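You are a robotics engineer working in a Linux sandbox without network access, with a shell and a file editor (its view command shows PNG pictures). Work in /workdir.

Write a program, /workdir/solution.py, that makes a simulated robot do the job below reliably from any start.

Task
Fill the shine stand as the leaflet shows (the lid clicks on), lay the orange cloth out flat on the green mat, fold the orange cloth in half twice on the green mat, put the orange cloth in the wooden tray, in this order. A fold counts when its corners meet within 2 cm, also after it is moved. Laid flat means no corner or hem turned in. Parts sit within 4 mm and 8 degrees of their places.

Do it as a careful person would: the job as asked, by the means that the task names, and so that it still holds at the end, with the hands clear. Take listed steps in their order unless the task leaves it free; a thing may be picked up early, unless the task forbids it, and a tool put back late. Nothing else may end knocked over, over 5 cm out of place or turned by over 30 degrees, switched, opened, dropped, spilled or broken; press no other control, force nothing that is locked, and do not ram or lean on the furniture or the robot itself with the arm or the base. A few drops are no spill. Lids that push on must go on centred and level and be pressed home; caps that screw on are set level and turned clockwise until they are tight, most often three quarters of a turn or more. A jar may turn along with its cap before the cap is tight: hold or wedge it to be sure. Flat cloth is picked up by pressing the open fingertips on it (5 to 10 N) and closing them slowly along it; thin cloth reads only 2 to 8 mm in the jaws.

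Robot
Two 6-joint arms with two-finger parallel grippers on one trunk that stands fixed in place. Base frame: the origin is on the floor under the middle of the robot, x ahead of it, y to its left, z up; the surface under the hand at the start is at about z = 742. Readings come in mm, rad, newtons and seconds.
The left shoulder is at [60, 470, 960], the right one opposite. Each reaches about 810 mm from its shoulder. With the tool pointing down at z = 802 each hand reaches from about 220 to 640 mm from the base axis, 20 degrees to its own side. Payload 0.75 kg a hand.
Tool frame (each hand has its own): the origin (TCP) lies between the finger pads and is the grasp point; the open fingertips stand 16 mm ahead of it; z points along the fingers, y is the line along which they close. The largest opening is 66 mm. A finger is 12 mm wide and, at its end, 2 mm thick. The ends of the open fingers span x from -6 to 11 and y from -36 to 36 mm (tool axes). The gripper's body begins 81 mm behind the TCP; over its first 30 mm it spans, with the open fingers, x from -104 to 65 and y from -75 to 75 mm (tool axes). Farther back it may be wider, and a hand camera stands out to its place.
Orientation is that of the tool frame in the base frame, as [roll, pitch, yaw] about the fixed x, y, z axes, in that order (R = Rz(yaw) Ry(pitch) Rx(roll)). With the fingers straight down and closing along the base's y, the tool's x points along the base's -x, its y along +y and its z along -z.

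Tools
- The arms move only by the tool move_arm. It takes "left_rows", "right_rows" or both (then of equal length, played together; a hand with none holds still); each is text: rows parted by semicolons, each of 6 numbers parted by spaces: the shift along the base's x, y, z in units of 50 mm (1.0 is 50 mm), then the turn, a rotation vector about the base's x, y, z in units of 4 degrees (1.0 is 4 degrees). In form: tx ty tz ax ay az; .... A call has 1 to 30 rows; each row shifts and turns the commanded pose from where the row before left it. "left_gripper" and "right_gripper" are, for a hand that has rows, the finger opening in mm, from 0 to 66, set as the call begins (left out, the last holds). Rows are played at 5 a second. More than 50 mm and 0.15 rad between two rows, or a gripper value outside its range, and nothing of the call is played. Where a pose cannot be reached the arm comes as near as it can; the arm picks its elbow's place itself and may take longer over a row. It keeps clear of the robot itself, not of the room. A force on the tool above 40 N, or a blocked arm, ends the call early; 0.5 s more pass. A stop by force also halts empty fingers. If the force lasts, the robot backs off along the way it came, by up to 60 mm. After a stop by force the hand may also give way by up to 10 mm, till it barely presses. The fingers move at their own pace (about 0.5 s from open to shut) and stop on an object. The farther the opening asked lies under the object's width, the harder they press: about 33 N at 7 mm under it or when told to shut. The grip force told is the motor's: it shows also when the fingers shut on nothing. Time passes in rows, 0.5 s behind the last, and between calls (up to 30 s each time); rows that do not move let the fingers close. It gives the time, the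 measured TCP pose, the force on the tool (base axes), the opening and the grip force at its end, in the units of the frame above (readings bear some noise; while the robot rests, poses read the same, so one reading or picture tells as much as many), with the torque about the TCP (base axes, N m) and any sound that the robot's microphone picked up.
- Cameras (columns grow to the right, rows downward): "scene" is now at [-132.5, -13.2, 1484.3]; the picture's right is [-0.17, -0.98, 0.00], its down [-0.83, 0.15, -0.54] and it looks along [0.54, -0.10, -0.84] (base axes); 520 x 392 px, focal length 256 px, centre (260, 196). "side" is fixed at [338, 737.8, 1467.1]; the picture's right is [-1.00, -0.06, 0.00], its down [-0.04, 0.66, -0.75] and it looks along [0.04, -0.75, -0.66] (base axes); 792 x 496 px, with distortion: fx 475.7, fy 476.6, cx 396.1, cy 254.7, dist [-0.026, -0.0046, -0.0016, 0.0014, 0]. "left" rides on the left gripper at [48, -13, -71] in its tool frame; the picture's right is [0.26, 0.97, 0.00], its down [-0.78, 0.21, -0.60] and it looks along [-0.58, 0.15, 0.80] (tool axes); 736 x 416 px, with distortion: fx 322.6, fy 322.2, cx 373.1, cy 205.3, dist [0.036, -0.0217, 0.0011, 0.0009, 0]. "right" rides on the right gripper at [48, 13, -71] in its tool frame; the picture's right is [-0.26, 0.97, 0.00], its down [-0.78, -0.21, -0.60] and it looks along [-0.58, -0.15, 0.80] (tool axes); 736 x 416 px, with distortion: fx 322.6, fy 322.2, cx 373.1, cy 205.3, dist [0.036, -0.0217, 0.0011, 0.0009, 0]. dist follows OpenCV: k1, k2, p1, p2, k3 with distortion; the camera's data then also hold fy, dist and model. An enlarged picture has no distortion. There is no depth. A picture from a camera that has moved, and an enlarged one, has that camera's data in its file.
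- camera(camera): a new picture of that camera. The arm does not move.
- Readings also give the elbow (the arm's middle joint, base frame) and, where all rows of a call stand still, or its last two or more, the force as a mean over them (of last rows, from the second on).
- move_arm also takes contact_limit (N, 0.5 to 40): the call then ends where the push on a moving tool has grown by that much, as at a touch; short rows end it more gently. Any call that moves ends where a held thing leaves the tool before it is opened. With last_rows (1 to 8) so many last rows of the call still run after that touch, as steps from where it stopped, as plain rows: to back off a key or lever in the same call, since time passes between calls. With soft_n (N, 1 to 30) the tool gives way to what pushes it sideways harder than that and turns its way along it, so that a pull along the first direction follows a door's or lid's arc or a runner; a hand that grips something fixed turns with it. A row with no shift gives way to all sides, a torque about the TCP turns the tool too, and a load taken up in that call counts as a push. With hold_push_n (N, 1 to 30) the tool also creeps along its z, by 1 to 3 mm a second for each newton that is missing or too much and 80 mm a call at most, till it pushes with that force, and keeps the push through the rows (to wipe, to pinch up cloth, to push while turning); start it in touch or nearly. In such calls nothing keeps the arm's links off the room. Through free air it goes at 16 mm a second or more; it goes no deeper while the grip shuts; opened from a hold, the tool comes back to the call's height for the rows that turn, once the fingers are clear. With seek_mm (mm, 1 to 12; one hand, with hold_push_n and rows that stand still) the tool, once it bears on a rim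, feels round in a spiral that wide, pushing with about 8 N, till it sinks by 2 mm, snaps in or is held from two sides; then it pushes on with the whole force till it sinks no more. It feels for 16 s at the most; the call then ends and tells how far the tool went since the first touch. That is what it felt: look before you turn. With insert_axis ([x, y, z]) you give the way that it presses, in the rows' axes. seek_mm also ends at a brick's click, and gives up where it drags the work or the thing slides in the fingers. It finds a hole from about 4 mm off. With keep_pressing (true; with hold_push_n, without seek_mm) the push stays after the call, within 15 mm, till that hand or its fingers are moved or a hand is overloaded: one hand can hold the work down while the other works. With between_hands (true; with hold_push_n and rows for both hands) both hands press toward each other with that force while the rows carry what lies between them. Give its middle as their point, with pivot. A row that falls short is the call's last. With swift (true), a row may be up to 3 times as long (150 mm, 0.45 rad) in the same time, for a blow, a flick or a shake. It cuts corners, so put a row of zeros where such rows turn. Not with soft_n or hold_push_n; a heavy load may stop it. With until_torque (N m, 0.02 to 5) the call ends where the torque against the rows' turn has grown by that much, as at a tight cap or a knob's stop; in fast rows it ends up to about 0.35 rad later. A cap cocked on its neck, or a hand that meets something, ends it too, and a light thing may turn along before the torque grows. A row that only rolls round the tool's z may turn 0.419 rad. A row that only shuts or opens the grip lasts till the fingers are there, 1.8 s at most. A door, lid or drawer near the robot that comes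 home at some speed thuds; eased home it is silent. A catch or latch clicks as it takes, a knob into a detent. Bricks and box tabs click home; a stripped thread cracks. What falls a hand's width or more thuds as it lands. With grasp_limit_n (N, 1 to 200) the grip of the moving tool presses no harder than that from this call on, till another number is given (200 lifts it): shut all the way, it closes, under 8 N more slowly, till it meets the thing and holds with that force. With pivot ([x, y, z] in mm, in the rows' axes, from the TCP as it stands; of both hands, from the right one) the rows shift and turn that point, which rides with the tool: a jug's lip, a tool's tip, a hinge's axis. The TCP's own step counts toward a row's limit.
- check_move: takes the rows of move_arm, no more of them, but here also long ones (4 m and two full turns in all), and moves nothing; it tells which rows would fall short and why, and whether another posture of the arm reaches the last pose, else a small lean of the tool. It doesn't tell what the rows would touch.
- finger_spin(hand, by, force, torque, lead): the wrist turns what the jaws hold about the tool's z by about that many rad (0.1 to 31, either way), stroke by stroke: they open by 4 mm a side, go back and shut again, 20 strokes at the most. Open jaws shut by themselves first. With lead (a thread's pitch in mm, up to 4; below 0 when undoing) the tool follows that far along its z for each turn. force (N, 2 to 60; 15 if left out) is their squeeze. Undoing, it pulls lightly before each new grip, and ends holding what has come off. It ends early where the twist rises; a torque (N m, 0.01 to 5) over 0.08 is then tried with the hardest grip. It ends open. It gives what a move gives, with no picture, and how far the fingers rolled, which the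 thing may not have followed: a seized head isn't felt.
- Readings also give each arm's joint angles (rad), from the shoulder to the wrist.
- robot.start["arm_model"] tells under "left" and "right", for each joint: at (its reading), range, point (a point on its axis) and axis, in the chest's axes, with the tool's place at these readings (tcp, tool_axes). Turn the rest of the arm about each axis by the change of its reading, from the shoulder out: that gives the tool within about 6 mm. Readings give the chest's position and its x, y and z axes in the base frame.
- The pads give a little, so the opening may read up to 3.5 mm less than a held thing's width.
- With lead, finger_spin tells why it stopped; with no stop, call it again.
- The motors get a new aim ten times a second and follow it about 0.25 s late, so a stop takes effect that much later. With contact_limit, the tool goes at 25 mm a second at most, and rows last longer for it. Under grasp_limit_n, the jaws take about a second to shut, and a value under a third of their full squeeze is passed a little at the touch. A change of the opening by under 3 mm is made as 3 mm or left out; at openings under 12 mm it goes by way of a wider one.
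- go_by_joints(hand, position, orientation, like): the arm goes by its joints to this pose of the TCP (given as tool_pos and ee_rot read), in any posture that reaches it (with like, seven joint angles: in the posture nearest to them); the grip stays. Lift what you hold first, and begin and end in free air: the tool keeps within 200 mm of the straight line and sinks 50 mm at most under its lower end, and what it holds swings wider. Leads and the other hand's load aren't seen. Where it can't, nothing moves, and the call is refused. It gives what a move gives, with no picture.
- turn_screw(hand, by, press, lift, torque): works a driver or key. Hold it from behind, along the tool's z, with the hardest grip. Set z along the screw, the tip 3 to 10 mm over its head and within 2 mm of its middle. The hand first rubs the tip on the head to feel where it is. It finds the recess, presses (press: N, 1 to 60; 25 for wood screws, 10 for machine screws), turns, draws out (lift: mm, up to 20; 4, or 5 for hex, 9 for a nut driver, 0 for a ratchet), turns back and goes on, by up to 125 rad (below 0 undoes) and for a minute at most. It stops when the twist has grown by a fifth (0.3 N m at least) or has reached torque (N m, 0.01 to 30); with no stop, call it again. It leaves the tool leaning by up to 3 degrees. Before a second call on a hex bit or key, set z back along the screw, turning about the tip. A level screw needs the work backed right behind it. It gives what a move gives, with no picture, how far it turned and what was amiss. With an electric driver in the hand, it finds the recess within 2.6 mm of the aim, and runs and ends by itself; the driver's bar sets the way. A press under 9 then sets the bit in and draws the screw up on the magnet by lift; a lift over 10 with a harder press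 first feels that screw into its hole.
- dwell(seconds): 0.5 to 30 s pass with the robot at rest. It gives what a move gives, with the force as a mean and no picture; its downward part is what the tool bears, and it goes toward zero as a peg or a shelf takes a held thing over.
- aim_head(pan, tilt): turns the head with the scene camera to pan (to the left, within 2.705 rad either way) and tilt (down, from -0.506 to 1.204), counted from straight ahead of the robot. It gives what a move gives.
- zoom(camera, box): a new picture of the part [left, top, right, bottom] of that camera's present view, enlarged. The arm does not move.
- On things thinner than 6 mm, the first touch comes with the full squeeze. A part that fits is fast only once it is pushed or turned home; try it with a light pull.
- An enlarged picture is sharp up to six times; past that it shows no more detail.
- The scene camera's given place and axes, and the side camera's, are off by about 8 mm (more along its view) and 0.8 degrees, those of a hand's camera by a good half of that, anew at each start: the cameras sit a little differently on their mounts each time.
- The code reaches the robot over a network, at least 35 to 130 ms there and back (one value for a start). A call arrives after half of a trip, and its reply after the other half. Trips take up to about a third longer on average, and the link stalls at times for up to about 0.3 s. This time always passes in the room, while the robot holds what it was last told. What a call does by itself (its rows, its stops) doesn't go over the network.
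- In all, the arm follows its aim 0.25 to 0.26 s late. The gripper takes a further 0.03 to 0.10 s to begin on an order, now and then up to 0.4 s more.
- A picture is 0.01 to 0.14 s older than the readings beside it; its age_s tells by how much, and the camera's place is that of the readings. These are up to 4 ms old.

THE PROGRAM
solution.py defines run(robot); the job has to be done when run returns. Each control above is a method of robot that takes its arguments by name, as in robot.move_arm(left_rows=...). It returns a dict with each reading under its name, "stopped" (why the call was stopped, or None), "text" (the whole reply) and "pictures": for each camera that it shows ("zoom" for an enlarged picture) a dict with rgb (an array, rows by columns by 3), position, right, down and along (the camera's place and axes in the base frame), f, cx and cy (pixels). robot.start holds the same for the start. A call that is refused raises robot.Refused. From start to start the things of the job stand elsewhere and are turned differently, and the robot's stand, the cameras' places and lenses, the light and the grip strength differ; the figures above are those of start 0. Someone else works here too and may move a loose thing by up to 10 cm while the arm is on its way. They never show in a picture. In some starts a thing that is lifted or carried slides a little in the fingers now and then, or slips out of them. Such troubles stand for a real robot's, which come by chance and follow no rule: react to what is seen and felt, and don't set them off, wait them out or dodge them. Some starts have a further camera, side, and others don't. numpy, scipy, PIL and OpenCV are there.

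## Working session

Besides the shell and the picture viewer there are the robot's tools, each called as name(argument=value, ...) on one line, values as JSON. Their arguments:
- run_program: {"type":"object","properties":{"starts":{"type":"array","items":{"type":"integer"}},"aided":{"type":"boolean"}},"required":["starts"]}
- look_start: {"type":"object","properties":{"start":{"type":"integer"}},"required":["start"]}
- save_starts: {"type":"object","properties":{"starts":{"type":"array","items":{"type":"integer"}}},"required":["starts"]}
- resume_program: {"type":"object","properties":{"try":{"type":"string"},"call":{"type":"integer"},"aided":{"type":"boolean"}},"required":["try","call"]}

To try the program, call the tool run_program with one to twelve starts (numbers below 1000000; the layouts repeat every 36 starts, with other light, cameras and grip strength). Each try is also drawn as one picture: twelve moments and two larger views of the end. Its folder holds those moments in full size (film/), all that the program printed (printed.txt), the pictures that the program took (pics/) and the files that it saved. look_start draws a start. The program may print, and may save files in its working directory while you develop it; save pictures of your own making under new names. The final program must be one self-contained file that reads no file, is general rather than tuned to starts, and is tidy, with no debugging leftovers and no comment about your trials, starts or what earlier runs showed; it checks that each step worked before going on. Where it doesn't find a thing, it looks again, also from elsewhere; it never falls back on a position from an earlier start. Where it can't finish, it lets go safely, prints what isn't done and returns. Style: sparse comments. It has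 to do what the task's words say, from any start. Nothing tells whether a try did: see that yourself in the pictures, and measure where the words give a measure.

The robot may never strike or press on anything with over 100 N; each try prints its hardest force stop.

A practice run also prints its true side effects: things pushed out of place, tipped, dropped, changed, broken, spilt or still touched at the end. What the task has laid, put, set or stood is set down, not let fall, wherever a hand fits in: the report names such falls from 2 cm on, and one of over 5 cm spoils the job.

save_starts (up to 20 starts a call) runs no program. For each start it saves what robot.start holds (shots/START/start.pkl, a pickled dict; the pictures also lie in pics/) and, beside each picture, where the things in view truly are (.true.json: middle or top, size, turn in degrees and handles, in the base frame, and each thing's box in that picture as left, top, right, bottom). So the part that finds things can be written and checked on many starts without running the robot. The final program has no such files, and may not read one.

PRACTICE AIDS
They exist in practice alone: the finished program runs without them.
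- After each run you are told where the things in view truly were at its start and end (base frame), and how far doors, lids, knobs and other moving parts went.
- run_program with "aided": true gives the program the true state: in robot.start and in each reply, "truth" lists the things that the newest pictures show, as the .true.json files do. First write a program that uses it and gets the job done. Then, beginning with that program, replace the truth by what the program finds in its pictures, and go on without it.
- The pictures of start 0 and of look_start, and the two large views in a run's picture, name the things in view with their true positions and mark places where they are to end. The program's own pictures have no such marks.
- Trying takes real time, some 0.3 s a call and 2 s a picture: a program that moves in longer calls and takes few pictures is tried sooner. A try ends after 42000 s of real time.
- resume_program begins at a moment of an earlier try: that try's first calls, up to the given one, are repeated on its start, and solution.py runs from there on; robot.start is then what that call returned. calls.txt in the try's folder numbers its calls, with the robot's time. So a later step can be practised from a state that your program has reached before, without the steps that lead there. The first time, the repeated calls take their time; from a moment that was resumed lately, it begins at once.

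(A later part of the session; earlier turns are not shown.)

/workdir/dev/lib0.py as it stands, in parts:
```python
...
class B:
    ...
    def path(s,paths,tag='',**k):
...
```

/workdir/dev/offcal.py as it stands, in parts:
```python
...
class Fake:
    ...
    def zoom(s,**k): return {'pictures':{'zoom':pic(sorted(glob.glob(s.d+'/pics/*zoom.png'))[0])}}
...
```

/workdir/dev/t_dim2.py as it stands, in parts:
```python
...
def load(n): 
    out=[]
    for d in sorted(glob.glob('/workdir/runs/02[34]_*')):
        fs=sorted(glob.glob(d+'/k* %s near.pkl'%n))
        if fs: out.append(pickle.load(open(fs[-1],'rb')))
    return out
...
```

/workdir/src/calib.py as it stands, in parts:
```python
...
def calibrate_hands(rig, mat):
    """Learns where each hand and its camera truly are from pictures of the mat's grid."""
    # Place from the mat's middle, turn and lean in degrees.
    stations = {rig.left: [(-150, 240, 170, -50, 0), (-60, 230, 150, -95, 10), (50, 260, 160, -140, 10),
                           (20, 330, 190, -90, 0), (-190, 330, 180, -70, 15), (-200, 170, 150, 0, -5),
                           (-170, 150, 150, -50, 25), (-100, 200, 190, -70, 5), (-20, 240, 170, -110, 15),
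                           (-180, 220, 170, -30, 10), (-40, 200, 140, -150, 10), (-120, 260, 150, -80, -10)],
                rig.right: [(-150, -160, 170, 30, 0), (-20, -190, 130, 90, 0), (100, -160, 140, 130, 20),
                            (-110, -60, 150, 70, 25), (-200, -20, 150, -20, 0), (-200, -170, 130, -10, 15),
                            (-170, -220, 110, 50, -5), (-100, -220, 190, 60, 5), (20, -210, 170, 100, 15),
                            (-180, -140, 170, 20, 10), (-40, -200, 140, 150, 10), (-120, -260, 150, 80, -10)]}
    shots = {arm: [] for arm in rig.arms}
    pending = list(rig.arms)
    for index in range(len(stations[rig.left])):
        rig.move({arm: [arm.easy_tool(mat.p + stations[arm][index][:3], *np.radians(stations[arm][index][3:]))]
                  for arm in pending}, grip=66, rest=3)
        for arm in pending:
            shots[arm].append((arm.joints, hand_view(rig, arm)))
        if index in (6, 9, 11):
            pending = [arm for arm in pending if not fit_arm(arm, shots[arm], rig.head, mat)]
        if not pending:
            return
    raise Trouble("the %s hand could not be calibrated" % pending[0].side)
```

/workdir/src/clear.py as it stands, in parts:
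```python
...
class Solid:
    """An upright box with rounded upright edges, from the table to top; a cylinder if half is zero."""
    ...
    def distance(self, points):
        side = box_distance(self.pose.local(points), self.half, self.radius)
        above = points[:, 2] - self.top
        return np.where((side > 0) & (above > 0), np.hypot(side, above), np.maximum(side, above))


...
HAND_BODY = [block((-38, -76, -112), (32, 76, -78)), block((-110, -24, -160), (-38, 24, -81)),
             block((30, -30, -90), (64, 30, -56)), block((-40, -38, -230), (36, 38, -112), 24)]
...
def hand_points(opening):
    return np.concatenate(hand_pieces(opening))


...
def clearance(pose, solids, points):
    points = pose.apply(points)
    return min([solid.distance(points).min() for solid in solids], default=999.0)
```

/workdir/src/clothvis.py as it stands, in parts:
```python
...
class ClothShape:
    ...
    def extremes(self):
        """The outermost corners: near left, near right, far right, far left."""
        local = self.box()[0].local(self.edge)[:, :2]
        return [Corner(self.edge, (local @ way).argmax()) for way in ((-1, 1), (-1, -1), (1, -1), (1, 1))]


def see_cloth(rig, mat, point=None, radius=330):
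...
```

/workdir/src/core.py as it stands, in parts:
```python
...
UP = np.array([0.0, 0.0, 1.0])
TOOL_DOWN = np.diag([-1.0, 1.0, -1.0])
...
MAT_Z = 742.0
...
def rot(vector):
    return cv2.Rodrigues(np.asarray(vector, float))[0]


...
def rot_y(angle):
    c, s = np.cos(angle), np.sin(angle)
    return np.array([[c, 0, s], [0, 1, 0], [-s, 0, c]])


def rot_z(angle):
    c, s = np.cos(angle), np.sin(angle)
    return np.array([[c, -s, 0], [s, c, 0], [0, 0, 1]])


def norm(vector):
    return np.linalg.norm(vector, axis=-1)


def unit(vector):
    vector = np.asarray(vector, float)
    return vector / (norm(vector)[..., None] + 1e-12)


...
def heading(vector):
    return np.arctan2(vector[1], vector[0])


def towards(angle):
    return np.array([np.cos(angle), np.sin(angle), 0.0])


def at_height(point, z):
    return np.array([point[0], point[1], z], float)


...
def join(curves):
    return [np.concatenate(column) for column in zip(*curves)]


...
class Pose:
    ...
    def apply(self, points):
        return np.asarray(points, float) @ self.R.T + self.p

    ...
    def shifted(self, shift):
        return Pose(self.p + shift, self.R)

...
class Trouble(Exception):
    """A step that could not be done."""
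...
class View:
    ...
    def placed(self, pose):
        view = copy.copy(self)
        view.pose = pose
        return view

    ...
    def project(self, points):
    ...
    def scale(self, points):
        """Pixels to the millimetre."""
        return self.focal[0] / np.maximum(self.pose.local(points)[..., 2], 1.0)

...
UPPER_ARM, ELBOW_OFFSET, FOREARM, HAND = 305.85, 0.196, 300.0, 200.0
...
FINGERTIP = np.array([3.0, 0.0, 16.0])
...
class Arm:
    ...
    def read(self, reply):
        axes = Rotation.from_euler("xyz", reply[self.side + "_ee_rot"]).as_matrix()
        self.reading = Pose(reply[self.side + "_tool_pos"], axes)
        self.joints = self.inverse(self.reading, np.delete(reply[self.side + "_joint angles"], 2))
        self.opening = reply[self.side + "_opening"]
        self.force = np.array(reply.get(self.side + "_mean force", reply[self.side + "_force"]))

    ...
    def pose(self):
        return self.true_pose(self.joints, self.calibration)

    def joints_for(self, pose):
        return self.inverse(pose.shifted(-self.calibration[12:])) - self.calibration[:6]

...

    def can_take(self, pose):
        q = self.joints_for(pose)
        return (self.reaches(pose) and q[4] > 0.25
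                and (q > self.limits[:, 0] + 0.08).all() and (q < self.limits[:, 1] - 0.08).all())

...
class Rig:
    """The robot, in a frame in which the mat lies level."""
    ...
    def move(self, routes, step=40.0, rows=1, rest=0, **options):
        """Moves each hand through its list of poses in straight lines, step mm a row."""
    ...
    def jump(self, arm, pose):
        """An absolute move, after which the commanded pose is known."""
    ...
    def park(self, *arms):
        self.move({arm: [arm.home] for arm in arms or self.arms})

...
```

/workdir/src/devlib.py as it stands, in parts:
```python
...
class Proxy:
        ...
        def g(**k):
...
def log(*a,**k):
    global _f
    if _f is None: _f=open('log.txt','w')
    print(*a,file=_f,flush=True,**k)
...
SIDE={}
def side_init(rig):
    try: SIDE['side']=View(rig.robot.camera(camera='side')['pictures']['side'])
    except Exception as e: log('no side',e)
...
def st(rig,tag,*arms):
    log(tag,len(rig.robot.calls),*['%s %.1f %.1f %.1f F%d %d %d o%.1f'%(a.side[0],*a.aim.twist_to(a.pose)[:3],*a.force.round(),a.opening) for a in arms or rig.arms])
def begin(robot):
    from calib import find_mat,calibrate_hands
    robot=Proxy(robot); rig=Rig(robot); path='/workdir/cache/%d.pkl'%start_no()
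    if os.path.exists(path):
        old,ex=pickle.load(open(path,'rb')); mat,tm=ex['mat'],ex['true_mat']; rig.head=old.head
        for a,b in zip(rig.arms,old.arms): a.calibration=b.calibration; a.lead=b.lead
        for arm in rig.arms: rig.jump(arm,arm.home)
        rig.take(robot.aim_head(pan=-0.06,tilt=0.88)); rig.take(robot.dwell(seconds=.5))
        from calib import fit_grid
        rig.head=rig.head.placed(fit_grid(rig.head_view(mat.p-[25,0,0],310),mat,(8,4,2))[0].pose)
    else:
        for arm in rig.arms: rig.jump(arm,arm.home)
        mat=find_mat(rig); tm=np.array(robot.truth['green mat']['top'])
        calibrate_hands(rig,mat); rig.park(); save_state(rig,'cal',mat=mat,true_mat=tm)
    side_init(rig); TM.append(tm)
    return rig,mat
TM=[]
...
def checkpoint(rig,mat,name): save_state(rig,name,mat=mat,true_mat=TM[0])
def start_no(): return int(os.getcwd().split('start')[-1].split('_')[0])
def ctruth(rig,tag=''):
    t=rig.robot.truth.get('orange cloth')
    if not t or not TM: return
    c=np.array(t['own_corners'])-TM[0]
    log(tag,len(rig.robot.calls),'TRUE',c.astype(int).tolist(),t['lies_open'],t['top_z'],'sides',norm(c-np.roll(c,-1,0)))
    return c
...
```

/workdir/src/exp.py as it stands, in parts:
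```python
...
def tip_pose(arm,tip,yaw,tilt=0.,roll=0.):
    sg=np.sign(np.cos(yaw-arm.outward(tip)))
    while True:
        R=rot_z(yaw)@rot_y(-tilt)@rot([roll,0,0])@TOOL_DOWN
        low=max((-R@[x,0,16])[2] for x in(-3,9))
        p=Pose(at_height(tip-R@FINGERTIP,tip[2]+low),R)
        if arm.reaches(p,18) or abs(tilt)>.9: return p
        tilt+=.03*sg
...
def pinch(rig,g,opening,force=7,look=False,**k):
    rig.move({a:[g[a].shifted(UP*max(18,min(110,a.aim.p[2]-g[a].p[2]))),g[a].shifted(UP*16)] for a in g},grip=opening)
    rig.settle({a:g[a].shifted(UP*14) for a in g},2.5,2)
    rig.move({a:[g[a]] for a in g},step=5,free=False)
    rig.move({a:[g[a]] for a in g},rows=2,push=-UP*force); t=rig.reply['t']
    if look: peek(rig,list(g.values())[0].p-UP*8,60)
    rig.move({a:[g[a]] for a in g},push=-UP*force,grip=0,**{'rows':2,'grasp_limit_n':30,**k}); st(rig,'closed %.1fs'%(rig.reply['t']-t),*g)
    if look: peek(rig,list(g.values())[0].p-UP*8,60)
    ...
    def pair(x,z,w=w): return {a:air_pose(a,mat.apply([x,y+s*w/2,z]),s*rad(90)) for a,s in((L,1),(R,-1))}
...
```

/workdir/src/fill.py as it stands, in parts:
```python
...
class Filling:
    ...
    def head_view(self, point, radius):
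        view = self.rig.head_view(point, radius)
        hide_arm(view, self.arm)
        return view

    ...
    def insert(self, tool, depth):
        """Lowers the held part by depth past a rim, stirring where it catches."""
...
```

View /workdir/tmp/v.png

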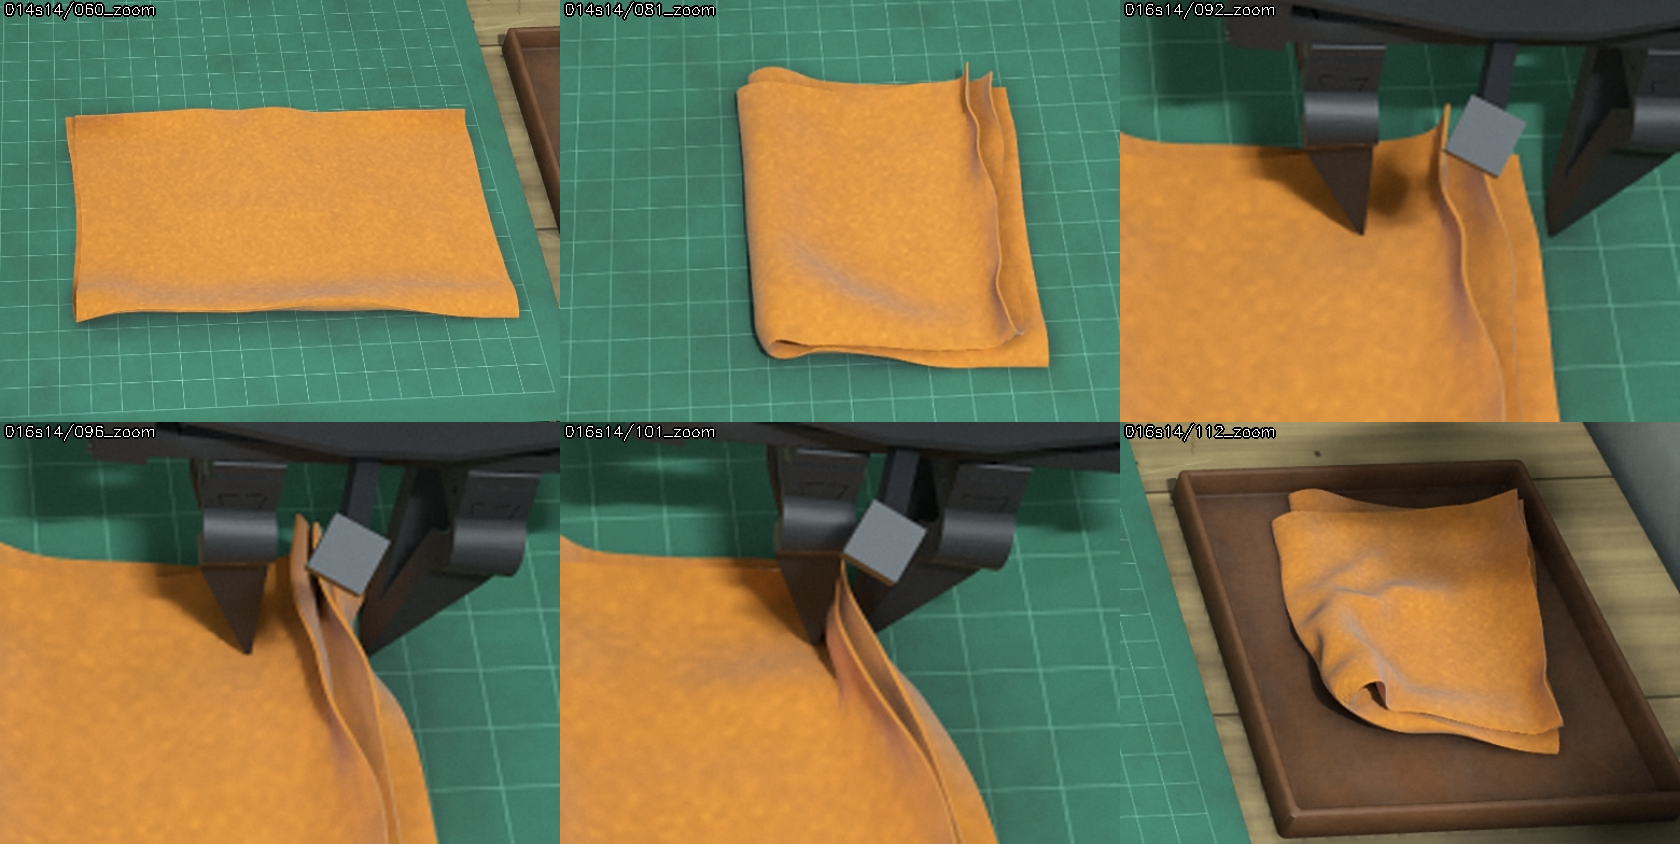

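```bash
cd /workdir && cat > src/pair.py <<'E'
from core import *
from clear import *

# ---------------------------------------------------------------- two hands on one hem

TILTS, ROLLS = np.radians(np.arange(-78, 79, 2.0)), np.radians(np.arange(-78, 79, 2.0))


def lean_costs(arm, tip, frame, roll, level):
    """For each tilt along the hem, the cost of the best lean across it with which the arm reaches tip."""
    tilts, rolls = np.meshgrid(TILTS, ROLLS, indexing="ij")
    back = np.stack([np.cos(tilts) * np.sin(rolls), np.sin(tilts), np.cos(tilts) * np.cos(rolls)], -1) @ frame.R.T
    excess = arm.overreach(tip + (HAND + FINGERTIP[2]) * back, -back)
    cost = tilts ** 2 + (25 if level else 1) * (rolls - roll) ** 2 + 10 * excess
    return cost.min(1), ROLLS[cost.argmin(1)]


def finger_pose(frame, tip, side, tilt, roll):
    """The tool with its fingertips at tip, closing along the frame's x, its bracket toward side * y."""
    axes = frame.R @ rot_y(roll) @ rot([-tilt, 0, 0]) @ rot_z(side * np.pi / 2) @ TOOL_DOWN
    return Pose(tip - axes @ FINGERTIP + 6 * abs(axes[2, 0]) * UP, axes)


def hands_at(arms, frame, spots, roll=0.0):
    """Poses for the hands on the frame's +y and -y side, leaning no more than reach and room ask."""
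    tips = frame.apply(spots)
    height = tips[:, 2].min() - MAT_Z
    (first, rolls_a), (second, rolls_b) = (lean_costs(arm, tip, frame, roll, height < 30) for arm, tip in zip(arms, tips))
    a, b = np.meshgrid(TILTS, TILTS, indexing="ij")
    room = norm(tips[0] - tips[1]) * np.cos((a + b) / 2) + np.where(a > b, 90, 220) * (a - b) - 152
    grazing = np.maximum(np.maximum(a, -b) - 0.55 - height / 150, 0)
    i, j = np.unravel_index((first[:, None] + second + 0.02 * np.maximum(-room, 0) + 50 * grazing).argmin(), a.shape)
    return {arms[0]: finger_pose(frame, tips[0], 1, TILTS[i], rolls_a[i]),
            arms[1]: finger_pose(frame, tips[1], -1, TILTS[j], rolls_b[j])}
E
python3 - <<'E'
import re
p='/workdir/src/core.py'; s=open(p).read()
s=s.replace('''    def can_take(self, pose):''','''    def overreach(self, wrists, ways):
        """By about how many mm the wrist's places, with the tool along ways, lie beyond easy reach."""
        wrists = wrists - self.shoulder - self.calibration[12:]
        span, out = norm(wrists), unit(wrists * [1, 1, 0])
        lift = np.arccos(np.minimum(span / (UPPER_ARM + FOREARM), 1))
        pitch = np.arccos(wrists[..., 2] / span)
        forearm = out * np.sin(pitch + lift)[..., None] + UP * np.cos(pitch + lift)[..., None]
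        bend = np.arccos(np.clip((forearm * ways).sum(-1), -1, 1))
        return np.max([0 * span, span - UPPER_ARM - FOREARM + 14, 200 * (0.2 - bend),
                       150 * (pitch - lift - ELBOW_OFFSET - self.calibration[1] - self.limits[1, 1] + 0.04)], 0)

    def can_take(self, pose):''')
open(p,'w').write(s)
E
cat > dev/t_pair.py <<'E'
import sys; sys.path.insert(0,'/workdir/src')
from devlib import *
from pair import *
from scipy.spatial import cKDTree
def info(g,o=40):
    P=hand_points(o); (a,pa),(b,pb)=g.items()
    gap=cKDTree(pa.apply(P)).query(pb.apply(P))[0].min()
    return 'gap %.0f '%gap+' | '.join('%s back %s over %.0f q %s body %.0f low %.0f'%(x.side[0],np.degrees(np.arcsin(-p.R[:2,2])).round(),x.overreach(p.p-p.R[:,2]*200,p.R[:,2]),np.round(x.joints_for(p)[[1,3,4,5]],2).tolist(),clearance(p,[Solid(Pose([-120,0,0]),(300,700),0,870)],P),p.apply(np.concatenate(HAND_BODY))[:,2].min()-742) for x,p in g.items())
if __name__=='__main__':
  for n in (1,12):
    rig,ex=pickle.load(open('/workdir/cache/%d.pkl'%n,'rb')); mat=ex['mat']; L,R=rig.arms; print(n,mat.p)
    y=np.clip(-150-mat.p[1],-55,55); E=Pose(mat.apply([0,y,0]),mat.R)
    for x,z in ((-172,1.5),(170,346),(140,330),(120,320),(60,250)):
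        t=time.time(); g=hands_at((L,R),E,[[x,127,z],[x,-127,z]]); print(x,z,info(g),round(time.time()-t,3))
    x0=max(mat.p[0]-205,300); yl=mat.p[1]+y+145; ys=min(mat.p[1]+200,110)
    for yy,z in ((yl-16,2),(ys,150),(ys-110,15),(ys-160,15),(ys,300)):
        E=Pose([x0+84,yy,742],rot_z(-np.pi/2)); print(round(yy),z,info(hands_at((R,L),E,[[0,66,z],[0,-66,z]])))
E
python3 dev/t_pair.py
```

```text
1 [411.2 -93.  742. ]
-172 1.5 gap 132 l back [-0. -0.] over 0 q [0.9, 0.03, 1.05, 2.71] body -17 low 74 | r back [-0. -0.] over 0 q [0.32, 0.01, 0.49, 2.24] body -17 low 74 0.01
170 346 gap 200 l back [-42.  36.] over 0 q [0.77, -0.0, 0.62, 1.94] body 343 low 314 | r back [-24. -10.] over 0 q [0.57, 0.05, 1.49, 1.81] body 399 low 394 0.008
140 330 gap 191 l back [-37.  34.] over 0 q [0.74, 0.01, 0.77, 2.04] body 329 low 316 | r back [-16.  -6.] over 0 q [0.57, 0.01, 1.63, 1.85] body 382 low 394 0.007
120 320 gap 185 l back [-33.  32.] over 0 q [0.73, 0.01, 0.88, 2.11] body 318 low 318 | r back [-10.  -4.] over 0 q [0.59, 0.01, 1.74, 1.88] body 372 low 388 0.007
60 250 gap 163 l back [-22.  22.] over 0 q [0.75, -0.02, 1.11, 2.32] body 250 low 286 | r back [-0. -0.] over 0 q [0.45, 0.01, 1.61, 1.93] body 294 low 322 0.009
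-19 2 gap 31 r back [-8. -2.] over 0 q [1.16, -0.08, 1.25, 0.82] body 195 low 65 | l back [-24.  -0.] over 0 q [0.92, -0.46, 0.91, -1.71] body -26 low 47
107 150 gap 33 r back [ -8. -41.] over 0 q [1.0, 0.47, 0.92, 0.65] body 206 low 166 | l back [-24.  -0.] over 0 q [0.32, -0.43, 0.92, -1.85] body 67 low 195
-3 15 gap 34 r back [-12.  -2.] over 2 q [1.16, -0.14, 1.25, 0.87] body 188 low 73 | l back [-30.  -0.] over 0 q [0.84, -0.63, 0.86, -1.55] body -35 low 46
-53 15 gap 29 r back [-0. -0.] over 2 q [1.16, 0.01, 1.41, 0.72] body 209 low 87 | l back [-14.  -0.] over 0 q [1.06, -0.22, 1.15, -1.93] body -5 low 83
107 300 gap 46 r back [-12. -52.] over 0 q [0.8, 0.55, 0.91, 0.71] body 267 low 290 | l back [-30.  -0.] over 0 q [0.17, -0.46, 1.28, -1.97] body 203 low 331
12 [ 549.  -211.3  742. ]
-172 1.5 gap 132 l back [-0. -0.] over 0 q [1.08, 0.02, 1.27, 2.57] body 122 low 74 | r back [-0. -0.] over 0 q [0.46, -0.03, 0.61, 2.16] body 120 low 74 0.009
170 346 gap 203 l back [-50.  38.] over 34 q [1.11, 0.15, 0.43, 1.58] body 394 low 283 | r back [-45. -10.] over 0 q [0.67, -0.09, 0.99, 1.83] body 467 low 351 0.01
140 330 gap 201 l back [-48.  40.] over 7 q [0.98, 0.3, 0.27, 1.43] body 364 low 266 | r back [-38.  -6.] over 0 q [0.65, -0.14, 1.15, 1.9] body 450 low 354 0.01
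120 320 gap 199 l back [-52.  34.] over 0 q [0.88, -0.23, 0.32, 2.02] body 350 low 266 | r back [-29. -12.] over 0 q [0.65, 0.03, 1.27, 1.83] body 443 low 355 0.009
60 250 gap 179 l back [-35.  30.] over 0 q [0.86, 0.0, 0.78, 2.11] body 334 low 247 | r back [-10.  -2.] over 0 q [0.72, -0.06, 1.57, 1.94] body 392 low 317 0.007
-27 2 gap 30 r back [-10.  -2.] over 1 q [1.17, -0.14, 1.19, 0.9] body 236 low 62 | l back [-26.  -0.] over 0 q [0.91, -0.52, 0.91, -1.63] body 3 low 42
-11 150 gap 29 r back [ -2. -20.] over 2 q [0.94, 0.21, 1.31, 0.75] body 262 low 206 | l back [-16.  -0.] over 0 q [0.67, -0.24, 1.26, -1.96] body 98 low 214
-121 15 gap 48 r back [-0. -0.] over 0 q [0.96, -0.03, 1.17, 0.71] body 253 low 87 | l back [-26.   7.] over 0 q [1.17, -0.41, 1.08, -1.72] body 3 low 52
-171 15 gap 35 r back [-0. -0.] over 0 q [0.85, -0.03, 1.05, 0.64] body 253 low 87 | l back [-18.  25.] over 0 q [1.17, -0.16, 0.78, -1.79] body 20 low 52
-11 300 gap 31 r back [ -8. -34.] over 0 q [0.69, 0.32, 1.27, 0.77] body 320 low 332 | l back [-24.  -0.] over 0 q [0.62, -0.36, 1.63, -2.03] body 221 low 345
```

```bash
cd /workdir && python3 - <<'E'
import sys,glob; sys.path.insert(0,'/workdir/src')
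from devlib import *
for n in list(range(18))+[39]:
    rig,ex=pickle.load(open('/workdir/cache/%d.pkl'%n,'rb')); mat=ex['mat']; L,R=rig.arms
    sh=(L.calibration[12:]+R.calibration[12:])/2
    print(n,mat.p-ex['true_mat'],'yaw %.1f'%np.degrees(mat.yaw),L.calibration[12:],R.calibration[12:],'resid',(mat.p-sh-ex['true_mat'])[:2])
E
```

```text
0 [17.5 -2.2  0. ] yaw 0.3 [ 6.2 -5.4 -0.3] [19.1 -5.8 -1.7] resid [4.8 3.4]
1 [-33.8   7.    0. ] yaw -0.1 [-25.9   6.5   0. ] [-37.4   8.2   0.8] resid [-2.2 -0.3]
2 [11.1  8.6  0. ] yaw -0.5 [13.7  9.8 -0.8] [12.  14.9  2.8] resid [-1.7 -3.7]
3 [-5.8  4.   0. ] yaw -0.8 [-1.3 10.7 -0.8] [-19.   11.4   2.2] resid [ 4.3 -7. ]
4 [-12.8 -12.1   0. ] yaw -0.5 [-11.8  -8.9  -0.2] [-12.1  -7.3  -0.1] resid [-0.9 -4.1]
5 [ 14.3 -13.9   0. ] yaw 0.3 [ 13.  -13.4  -0.4] [ 15.3 -14.9  -0.8] resid [0.1 0.2]
6 [13.2  1.8  0. ] yaw 0.1 [18.4 -2.1 -0.1] [16.7  3.  -0.6] resid [-4.3  1.3]
7 [9.4 2.9 0. ] yaw 1.0 [ 1.5 -2.4  2.4] [20.  -4.1  0.9] resid [-1.3  6.1]
8 [ 3.9 15.9  0. ] yaw 0.7 [-10.9   9.5   0.8] [ 1.4 12.1 -2.6] resid [8.6 5.1]
9 [-20.7   6.8   0. ] yaw 1.3 [-35.3  -1.2   0.8] [-16.9  -1.5  -1. ] resid [5.4 8.1]
10 [-10.5  -3.5   0. ] yaw -0.4 [-2.2 -0.4 -1. ] [-13.3   0.7  -1.4] resid [-2.7 -3.7]
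11 [10.  17.3  0. ] yaw 0.4 [ 6.5 13.6  0.3] [17.1 13.4  1.2] resid [-1.8  3.8]
12 [  4.  -11.3   0. ] yaw -0.3 [ 5.9 -8.8  3.5] [ 6.4 -9.3  0.5] resid [-2.2 -2.3]
13 [4.1 8.6 0. ] yaw -0.1 [2.1 9.  0.4] [10.3 14.1  2.7] resid [-2. -3.]
14 [-5.4  3.8  0. ] yaw -0.4 [-14.8  11.6  -0.9] [-6.6  9.9  0.9] resid [ 5.4 -6.9]
15 [-8.5 11.5  0. ] yaw -0.4 [ 1.8 14.8 -1.5] [-8.9 16.8  2.2] resid [-5.  -4.3]
16 [-8.   3.7  0. ] yaw 0.9 [-21.4  -4.8  -0.2] [ 2.7 -4.3  2. ] resid [1.3 8.2]
17 [ -1.4 -15.2   0. ] yaw -0.4 [ 12.1 -16.3   0.9] [  5.1 -14.2   0.6] resid [-10.  -0.]
39 [-2.6  3.2  0. ] yaw 0.4 [-10.1   0.7   0.1] [-7.6  2.6  1.1] resid [6.3 1.6]
```

```bash
cd /workdir && python3 - <<'E'
p='/workdir/src/calib.py'; s=open(p).read()
s=s.replace('''        if not pending:
            return
    raise Trouble("the %s hand could not be calibrated" % pending[0].side)''','''        if not pending:
            return
    raise Trouble("the %s hand could not be calibrated" % pending[0].side)


def recentre(rig, mat):
    """Shifts the frame, which came from the head camera, so that the shoulders are in their places."""
    shift = -at_height(np.mean([arm.calibration[12:] for arm in rig.arms], 0), 0)
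    rig.head = rig.head.placed(rig.head.pose.shifted(shift))
    for arm in rig.arms:
        arm.calibration[12:] += shift
        arm.aim = arm.aim.shifted(shift)
    return mat.shifted(shift)''')
open(p,'w').write(s)
p='/workdir/src/devlib.py'; s=open(p).read()
s=s.replace('''    side_init(rig); TM.append(tm)
    return rig,mat''','''    from calib import recentre
    mat=recentre(rig,mat); side_init(rig); TM.append(tm)
    return rig,mat''')
s+='''
_play=Rig.play
def _checked(self,paths,**k):
    from clear import hand_points,Solid
    from scipy.spatial import cKDTree
    P=hand_points(40); B=Solid(Pose([-120,0,0]),(300,700),0,870); n=len(next(iter(paths.values()))); gap=body=999
    for i in list(range(0,n,2))+[n-1]:
        a,b=[(paths[x][i] if x in paths else x.aim).apply(P) for x in self.arms]
        gap=min(gap,cKDTree(a).query(b[::2],distance_upper_bound=60)[0].min()); body=min(body,B.distance(a).min(),B.distance(b).min())
    if gap<15 or body<5: log('TEXT close',len(self.robot.calls),'gap %.0f body %.0f'%(gap,body))
    return _play(self,paths,**k)
Rig.play=_checked
def spread(c,n):
    if c is None: return ''
    d=c[:,None]-c[None]
    if n==1: d=np.array([c[3]-c[0],c[2]-c[1]])
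    return 'xy %.0f 3d %.0f'%(norm(d[...,:2]).max(),norm(d).max())+(' %s'%d.astype(int).tolist() if n==1 else '')
def snap(rig,name,point,radius):
    v=rig.head_view(point,radius); cv2.imwrite('v_%s.png'%name,v.rgb[...,::-1]); return v
def sidesnap(rig,name,p,r):
    if 'side' not in SIDE: return
    v=SIDE['side']; c=v.project(p); h=r*v.scale(p)*np.array([1,.63])
    cv2.imwrite('v_%s.png'%name,rig.robot.zoom(camera='side',box=[float(x) for x in np.r_[c-h,c+h]])['pictures']['zoom']['rgb'][...,::-1])
'''
open(p,'w').write(s)
p='/workdir/src/pair.py'; s=open(p).read(); open(p,'w').write(s.replace('- 152','- 146'))
E
cat > src/exp3.py <<'E'
from exp import *
from pair import *
class Hem:
    def __init__(s,rig,arms,span): s.rig,s.arms,s.span=rig,arms,span
    def at(s,F,x,z,wider=0,roll=0.,dx=0.):
        w=(s.span+wider)/2; return hands_at(s.arms,F,[[x+dx,w,z],[x-dx,-w,z]],roll)
    def go(s,*ps,**k): return s.rig.move({a:[p[a] for p in ps] for a in s.arms},**k)
    def take(s,E,o=40,m=-4,z0=1.5,force=7):
        x=m+o/2
        s.go(s.at(E,x,150,60),s.at(E,x,70,10),grip=o)
        pinch(s.rig,s.at(E,x,z0),o,force); s.span-=3
        ok=s.go(s.at(E,x,35),step=15); st(s.rig,'lift')
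        return ok and min(a.opening for a in s.arms)>1.2
    def leave(s,G,x):
        s.go(s.at(G,x,70),s.at(G,x,150,60),step=25); s.rig.park()
def flat2(rig,mat,o=40,m=-4,side=16):
    L,R=rig.arms
    for k in range(3):
        s=see_cloth(rig,mat)
        cs=sorted([c for c in s.corners if c.angle<2 and c.bluntness<5],key=lambda c:c.p[0])
        pairs=[(a,b) for a in cs for b in cs if 230<(b.index-a.index)%len(s.edge)<340]
        a,b=min(pairs,key=lambda p:p[0].p[0]+p[1].p[0]-(p[0].p[1]-p[1].p[1]))
        g={}
        for arm,c,sg in((L,a,1),(R,b,-1)):
            h=c.inward+sg*np.pi/4
            g[arm]=tip_pose(arm,c.p+towards(h)*(m+o/2)+towards(h-sg*np.pi/2)*side+UP*1.5,h+sg*np.pi/2)
        pinch(rig,g,o)
        ok=rig.move({a:[g[a].shifted(UP*40)] for a in g},step=15); st(rig,'lift')
        if ok and min(L.opening,R.opening)>1.2: break
        rig.move({a:[a.aim.shifted(UP*60)] for a in g},grip=36)
        for a in g: rig.jump(a,a.home)
    H=Hem(rig,(L,R),254); G=mat@Pose([-208,np.clip(-120-mat.p[1],-55,48),0]); far=378-max(0,(norm((G.apply([378,127,0])-L.shoulder)[:2])-790)*1.3)
    H.go(H.at(G,170,200),H.at(G,230,350),H.at(G,far,346),step=30,rest=7)
    H.go(H.at(G,far,329),H.at(G,far-60,274),H.at(G,66,40),H.at(G,41,12),step=25)
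    H.go(H.at(G,36,1.5),rows=2,free=False); H.go(H.at(G,36,1.5),push=-UP*3)
    H.go(H.at(G,12,1.5),grip=o+4,rows=2,push=-UP*3); H.leave(G,12)
    s=see_cloth(rig,mat); ctruth(rig,'flat'); cv2.imwrite('v_flat.png',s.view.rgb[...,::-1]); return s
def true_corners(rig,mat): return mat.apply(np.array(rig.robot.truth['orange cloth']['own_corners'])-TM[0])
def release(H,G,d,z,how,dx=0.,o=40):
    if how=='air':
        H.go(H.at(G,d,z+12,dx=dx),step=10); H.go(H.at(G,d-20,z+12,dx=dx),grip=o+8,rows=2)
    elif how=='sweep':
        H.go(H.at(G,d,z+6,dx=dx),step=10); H.go(H.at(G,d-20,z+6,dx=dx),grip=o+4,rows=2); H.go(H.at(G,d-60,z+6,dx=dx),step=12); return d-60
    else:
        H.go(H.at(G,d,z+1,dx=dx),step=8,free=False); H.go(H.at(G,d-22,z+1,dx=dx),grip=o+6,rows=2,free=False)
    return d-21
def d1(rig,mat,s,how='low',over=0,dy=-3):
    L,R=rig.arms; nl,nr,fr,fl=[c.p for c in s.extremes()]; E=Pose((nl+nr)/2,rot_z(heading(nl-nr)-np.pi/2))
    H=Hem(rig,(L,R),norm(nl-nr)-32)
    if not H.take(E): raise Trouble('pinch')
    G=mat@Pose([np.clip(345-mat.p[0],-205,0),np.clip(-172-mat.p[1],-70,45),0])
    H.go(H.at(E,110,170),H.at(E,130,300),H.at(G,40,352),H.at(G,-10,346),step=30,rest=7)
    H.go(H.at(G,-10,329),H.at(G,50,274),H.at(G,180,150),step=25)
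    snap(rig,'apex1',G.apply([60,0,0]),230); ctruth(rig,'apex'); c=true_corners(rig,mat)
    G=Pose(at_height((c[0]+c[1])/2,MAT_Z),rot_z(heading(c[0]-c[1])-np.pi/2))@Pose([-over,dy,0]); d=36; r=135
    H.go(H.at(G,d+.62*r,.8*r),H.at(G,d+.32*r,.56*r),H.at(G,d+.1*r,.3*r),H.at(G,d+1,18),step=18)
    sidesnap(rig,'over1',G.apply([60,130,20]),130); ctruth(rig,'over')
    H.leave(G,release(H,G,d,3,how))
    s=see_cloth(rig,mat,G.apply([85,0,0]),200); cv2.imwrite('v_fold1.png',s.view.rgb[...,::-1]); log('RESULT fold1',how,spread(ctruth(rig,'fold1'),1)); return s
E
cat > solution.py <<'E'
import sys; sys.path.insert(0,'/workdir/src')
from exp3 import *
def run(robot):
    rig,mat=begin(robot); n=start_no()
    s=flat2(rig,mat); checkpoint(rig,mat,'flat')
    s=d1(rig,mat,s,{1:'low',2:'air',3:'sweep',4:'low',12:'air',8:'sweep'}[n]); checkpoint(rig,mat,'fold1')
E
```

```text
(no output)
```

run_program(starts=[1,2,3,4,8,12], aided=true)

```text
start 1: the program ran to its end; ended at 62 s after 36 calls; force stops 0; side effects: none; picture: runs/027_start1/film.png
truly, at the start (base frame, mm): small wax tin middle [241.0, 160.0, 754.0], turned 138.0 degrees; white lotion bottle middle [260.0, 334.0, 775.0], turned 57.0 degrees; red shine brush middle [347.0, 161.0, 756.0], turned 128.0 degrees; dauber middle [355.0, 330.0, 797.0], turned -90.0 degrees; blue tin lid middle [252.0, 263.0, 745.0], turned 96.0 degrees; orange cloth middle [457.0, -59.0, 753.0], its own corners [[545.0, 43.0, 744.0], [607.0, -102.0, 743.0], [417.0, -199.0, 743.0], [280.0, 29.0, 743.0]], 52% lying open; green mat top [445.0, -100.0, 742.0], turned -90.0 degrees; wooden tray top [415.0, -450.0, 745.0], turned -90.0 degrees; cork filler middle [410.0, 450.0, 762.0], turned 0.0 degrees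; steel shank middle [305.0, 450.0, 762.0], turned 0.0 degrees; dark heel lift middle [410.0, 541.0, 763.0], turned -90.0 degrees; steel toe plate middle [516.0, 538.0, 761.0], turned -90.0 degrees; pale heel lift middle [305.0, 541.0, 763.0], turned -90.0 degrees; pale heel lift middle [410.0, 636.0, 763.0], turned -90.0 degrees; ribbed top piece middle [515.0, 636.0, 763.0], turned -90.0 degrees; dark heel lift middle [305.0, 636.0, 763.0], turned -90.0 degrees
truly, at the end (base frame, mm): small wax tin middle [241.0, 160.0, 754.0], turned 138.0 degrees; white lotion bottle middle [260.0, 334.0, 775.0], turned 57.0 degrees; red shine brush middle [347.0, 161.0, 756.0], turned 128.0 degrees; dauber middle [355.0, 330.0, 797.0], turned -90.0 degrees; blue tin lid middle [252.0, 263.0, 745.0], turned 96.0 degrees; orange cloth middle [390.0, -157.0, 746.0], its own corners [[334.0, 4.0, 743.0], [339.0, -291.0, 743.0], [340.0, -290.0, 752.0], [377.0, -5.0, 743.0]], 49% lying open; green mat top [445.0, -100.0, 742.0], turned -90.0 degrees; wooden tray top [415.0, -450.0, 745.0], turned -90.0 degrees; steel shank middle [305.0, 450.0, 762.0], turned 0.0 degrees; pale heel lift middle [305.0, 541.0, 763.0], turned -90.0 degrees; cork filler middle [410.0, 450.0, 762.0], turned 0.0 degrees; dark heel lift middle [410.0, 541.0, 763.0], turned -90.0 degrees; wooden tray middle [415.0, -450.0, 753.0], turned -90.0 degrees; dark heel lift middle [305.0, 636.0, 763.0], turned -90.0 degrees; pale heel lift middle [410.0, 636.0, 763.0], turned -90.0 degrees; steel toe plate middle [516.0, 538.0, 761.0], turned -90.0 degrees

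start 2: the program ran to its end; ended at 66 s after 38 calls; force stops 0; side effects: none; picture: runs/027_start2/film.png
truly, at the start (base frame, mm): small wax tin middle [346.0, 220.0, 754.0], turned -91.0 degrees; white lotion bottle middle [277.0, 337.0, 775.0], turned 16.0 degrees; red shine brush middle [412.0, 205.0, 755.0], turned -93.0 degrees; dauber middle [405.0, 330.0, 797.0], turned -90.0 degrees; blue tin lid middle [487.0, 374.0, 745.0], turned 3.0 degrees; orange cloth middle [465.0, -57.0, 753.0], its own corners [[538.0, 55.0, 744.0], [622.0, -76.0, 743.0], [438.0, -206.0, 743.0], [276.0, 5.0, 743.0]], 52% lying open; green mat top [495.0, -100.0, 742.0], turned -90.0 degrees; wooden tray top [465.0, -450.0, 745.0], turned -90.0 degrees; steel shank middle [355.0, 450.0, 762.0], turned 0.0 degrees; cork filler middle [460.0, 450.0, 762.0], turned 0.0 degrees
truly, at the end (base frame, mm): small wax tin middle [346.0, 220.0, 754.0], turned -91.0 degrees; white lotion bottle middle [277.0, 337.0, 775.0], turned 16.0 degrees; red shine brush middle [412.0, 205.0, 755.0], turned -93.0 degrees; dauber middle [405.0, 330.0, 797.0], turned -90.0 degrees; blue tin lid middle [487.0, 374.0, 745.0], turned 3.0 degrees; orange cloth middle [408.0, -158.0, 746.0], its own corners [[344.0, -6.0, 743.0], [343.0, -297.0, 743.0], [350.0, -292.0, 748.0], [371.0, -7.0, 745.0]], 50% lying open; green mat top [495.0, -100.0, 742.0], turned -90.0 degrees; wooden tray top [465.0, -450.0, 745.0], turned -90.0 degrees; steel shank middle [355.0, 450.0, 762.0], turned 0.0 degrees; pale heel lift middle [355.0, 541.0, 763.0], turned -90.0 degrees; dark heel lift middle [355.0, 636.0, 763.0], turned -90.0 degrees; cork filler middle [460.0, 450.0, 762.0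], turned 0.0 degrees; dark heel lift middle [460.0, 541.0, 763.0], turned -90.0 degrees; wooden tray middle [465.0, -450.0, 753.0], turned -90.0 degrees; pale heel lift middle [460.0, 636.0, 763.0], turned -90.0 degrees; steel toe plate middle [566.0, 538.0, 761.0], turned -90.0 degrees

start 3: the program ran to its end; ended at 67 s after 37 calls; force stops 0; side effects: none; picture: runs/027_start3/film.png
truly, at the start (base frame, mm): small wax tin middle [305.0, 183.0, 754.0], turned 148.0 degrees; white lotion bottle middle [502.0, 366.0, 775.0], turned 154.0 degrees; red shine brush middle [406.0, 233.0, 755.0], turned -81.0 degrees; dauber middle [405.0, 330.0, 797.0], turned -90.0 degrees; blue tin lid middle [332.0, 305.0, 745.0], turned -2.0 degrees; orange cloth middle [461.0, -102.0, 753.0], its own corners [[550.0, -2.0, 744.0], [613.0, -147.0, 743.0], [410.0, -242.0, 743.0], [287.0, -8.0, 743.0]], 52% lying open; green mat top [495.0, -100.0, 742.0], turned -90.0 degrees; wooden tray top [465.0, -450.0, 745.0], turned -90.0 degrees; steel shank middle [355.0, 450.0, 762.0], turned 0.0 degrees; cork filler middle [460.0, 450.0, 762.0], turned 0.0 degrees; pale heel lift middle [355.0, 541.0, 763.0], turned -90.0 degrees; dark heel lift middle [460.0, 541.0, 763.0], turned -90.0 degrees
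truly, at the end (base frame, mm): small wax tin middle [305.0, 183.0, 754.0], turned 148.0 degrees; white lotion bottle middle [502.0, 366.0, 775.0], turned 154.0 degrees; red shine brush middle [406.0, 233.0, 755.0], turned -81.0 degrees; dauber middle [405.0, 330.0, 797.0], turned -90.0 degrees; blue tin lid middle [332.0, 305.0, 745.0], turned -2.0 degrees; orange cloth middle [393.0, -152.0, 746.0], its own corners [[339.0, 3.0, 743.0], [332.0, -290.0, 743.0], [337.0, -285.0, 745.0], [367.0, -4.0, 744.0]], 48% lying open; green mat top [495.0, -100.0, 742.0], turned -90.0 degrees; wooden tray top [465.0, -450.0, 745.0], turned -90.0 degrees; steel shank middle [355.0, 450.0, 762.0], turned 0.0 degrees; pale heel lift middle [355.0, 541.0, 763.0], turned -90.0 degrees; dark heel lift middle [355.0, 636.0, 763.0], turned -90.0 degrees; cork filler middle [460.0, 450.0, 762.0], turned 0.0 degrees; dark heel lift middle [460.0, 541.0, 763.0], turned -90.0 degrees; wooden tray middle [465.0, -450.0, 753.0], turned -90.0 degrees; pale heel lift middle [460.0, 636.0, 763.0], turned -90.0 degrees; steel toe plate middle [566.0, 538.0, 761.0], turned -90.0 degrees

start 4: the program ran to its end; ended at 69 s after 38 calls; force stops 0; side effects: none; picture: runs/027_start4/film.png
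truly, at the start (base frame, mm): small wax tin middle [480.0, 358.0, 754.0], turned 55.0 degrees; white lotion bottle middle [297.0, 305.0, 775.0], turned -129.0 degrees; red shine brush middle [370.0, 193.0, 755.0], turned 87.0 degrees; dauber middle [405.0, 330.0, 797.0], turned -90.0 degrees; blue tin lid middle [298.0, 380.0, 745.0], turned 7.0 degrees; orange cloth middle [519.0, -73.0, 753.0], its own corners [[587.0, 42.0, 745.0], [676.0, -89.0, 743.0], [500.0, -219.0, 743.0], [331.0, -14.0, 743.0]], 52% lying open; green mat top [495.0, -100.0, 742.0], turned -90.0 degrees; wooden tray top [465.0, -450.0, 745.0], turned -90.0 degrees; cork filler middle [460.0, 450.0, 762.0], turned 0.0 degrees; steel shank middle [355.0, 450.0, 762.0], turned 0.0 degrees; dark heel lift middle [460.0, 541.0, 763.0], turned -90.0 degrees; pale heel lift middle [355.0, 541.0, 763.0], turned -90.0 degrees; steel toe plate middle [566.0, 538.0, 761.0], turned -90.0 degrees
truly, at the end (base frame, mm): small wax tin middle [480.0, 358.0, 754.0], turned 55.0 degrees; white lotion bottle middle [297.0, 305.0, 775.0], turned -129.0 degrees; red shine brush middle [370.0, 193.0, 755.0], turned 87.0 degrees; dauber middle [405.0, 330.0, 797.0], turned -90.0 degrees; blue tin lid middle [298.0, 380.0, 745.0], turned 7.0 degrees; orange cloth middle [398.0, -160.0, 747.0], its own corners [[342.0, -12.0, 744.0], [302.0, -290.0, 743.0], [336.0, -299.0, 745.0], [373.0, -15.0, 743.0]], 45% lying open; green mat top [495.0, -100.0, 742.0], turned -90.0 degrees; wooden tray top [465.0, -450.0, 745.0], turned -90.0 degrees; steel shank middle [355.0, 450.0, 762.0], turned 0.0 degrees; pale heel lift middle [355.0, 541.0, 763.0], turned -90.0 degrees; dark heel lift middle [355.0, 636.0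, 763.0], turned -90.0 degrees; cork filler middle [460.0, 450.0, 762.0], turned 0.0 degrees; dark heel lift middle [460.0, 541.0, 763.0], turned -90.0 degrees; wooden tray middle [465.0, -450.0, 753.0], turned -90.0 degrees; pale heel lift middle [460.0, 636.0, 763.0], turned -90.0 degrees; steel toe plate middle [566.0, 538.0, 761.0], turned -90.0 degrees

start 8: the program ran to its end; ended at 66 s after 37 calls; force stops 0; side effects: none; picture: runs/027_start8/film.png
truly, at the start (base frame, mm): small wax tin middle [295.0, 96.0, 754.0], turned 152.0 degrees; white lotion bottle middle [288.0, 283.0, 775.0], turned -95.0 degrees; red shine brush middle [386.0, 135.0, 755.0], turned 112.0 degrees; dauber middle [405.0, 230.0, 797.0], turned -90.0 degrees; blue tin lid middle [295.0, 210.0, 745.0], turned -87.0 degrees; orange cloth middle [543.0, -167.0, 753.0], its own corners [[643.0, -81.0, 744.0], [688.0, -232.0, 743.0], [471.0, -297.0, 743.0], [381.0, -54.0, 743.0]], 52% lying open; green mat top [495.0, -200.0, 742.0], turned -90.0 degrees; wooden tray top [465.0, -550.0, 745.0], turned -90.0 degrees; steel shank middle [355.0, 350.0, 762.0], turned 0.0 degrees; cork filler middle [460.0, 350.0, 762.0], turned 0.0 degrees; pale heel lift middle [355.0, 441.0, 763.0], turned -90.0 degrees
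truly, at the end (base frame, mm): small wax tin middle [295.0, 96.0, 754.0], turned 152.0 degrees; white lotion bottle middle [288.0, 283.0, 775.0], turned -95.0 degrees; red shine brush middle [386.0, 135.0, 755.0], turned 112.0 degrees; dauber middle [405.0, 230.0, 797.0], turned -90.0 degrees; blue tin lid middle [295.0, 210.0, 745.0], turned -87.0 degrees; orange cloth middle [388.0, -163.0, 746.0], its own corners [[329.0, -15.0, 744.0], [339.0, -306.0, 743.0], [353.0, -303.0, 745.0], [353.0, -12.0, 743.0]], 48% lying open; green mat top [495.0, -200.0, 742.0], turned -90.0 degrees; wooden tray top [465.0, -550.0, 745.0], turned -90.0 degrees; pale heel lift middle [355.0, 441.0, 763.0], turned -90.0 degrees; dark heel lift middle [355.0, 536.0, 763.0], turned -90.0 degrees; steel shank middle [355.0, 350.0, 762.0], turned 0.0 degrees; dark heel lift middle [460.0, 441.0, 763.0], turned -90.0 degrees; pale heel lift middle [460.0, 536.0, 763.0], turned -90.0 degrees; cork filler middle [460.0, 350.0, 762.0], turned 0.0 degrees; wooden tray middle [465.0, -550.0, 753.0], turned -90.0 degrees; steel toe plate middle [566.0, 438.0, 761.0], turned -90.0 degrees

start 12: the program ran to its end; ended at 71 s after 38 calls; force stops 0; side effects: none; picture: runs/027_start12/film.png
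truly, at the start (base frame, mm): small wax tin middle [349.0, 92.0, 754.0], turned -71.0 degrees; white lotion bottle middle [372.0, 274.0, 775.0], turned 178.0 degrees; red shine brush middle [445.0, 120.0, 755.0], turned -109.0 degrees; dauber middle [455.0, 230.0, 797.0], turned -90.0 degrees; blue tin lid middle [451.0, 293.0, 745.0], turned 69.0 degrees; orange cloth middle [505.0, -187.0, 753.0], its own corners [[593.0, -87.0, 744.0], [657.0, -232.0, 743.0], [455.0, -328.0, 743.0], [330.0, -96.0, 743.0]], 52% lying open; green mat top [545.0, -200.0, 742.0], turned -90.0 degrees; wooden tray top [515.0, -550.0, 745.0], turned -90.0 degrees; wooden tray middle [515.0, -550.0, 753.0], turned -90.0 degrees; steel shank middle [405.0, 350.0, 762.0], turned 0.0 degrees
truly, at the end (base frame, mm): small wax tin middle [349.0, 92.0, 754.0], turned -71.0 degrees; white lotion bottle middle [372.0, 274.0, 775.0], turned 178.0 degrees; red shine brush middle [445.0, 120.0, 755.0], turned -109.0 degrees; dauber middle [455.0, 230.0, 797.0], turned -90.0 degrees; blue tin lid middle [451.0, 293.0, 745.0], turned 69.0 degrees; orange cloth middle [414.0, -175.0, 746.0], its own corners [[343.0, -24.0, 743.0], [333.0, -317.0, 743.0], [363.0, -321.0, 747.0], [364.0, -30.0, 745.0]], 48% lying open; green mat top [545.0, -200.0, 742.0], turned -90.0 degrees; wooden tray top [515.0, -550.0, 745.0], turned -90.0 degrees; pale heel lift middle [405.0, 441.0, 763.0], turned -90.0 degrees; dark heel lift middle [405.0, 536.0, 763.0], turned -90.0 degrees; steel shank middle [405.0, 350.0, 762.0], turned 0.0 degrees; dark heel lift middle [510.0, 441.0, 763.0], turned -90.0 degrees; pale heel lift middle [510.0, 536.0, 763.0], turned -90.0 degrees; cork filler middle [510.0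, 350.0, 762.0], turned 0.0 degrees; wooden tray middle [515.0, -550.0, 753.0], turned -90.0 degrees; steel toe plate middle [616.0, 438.0, 761.0], turned -90.0 degrees
```

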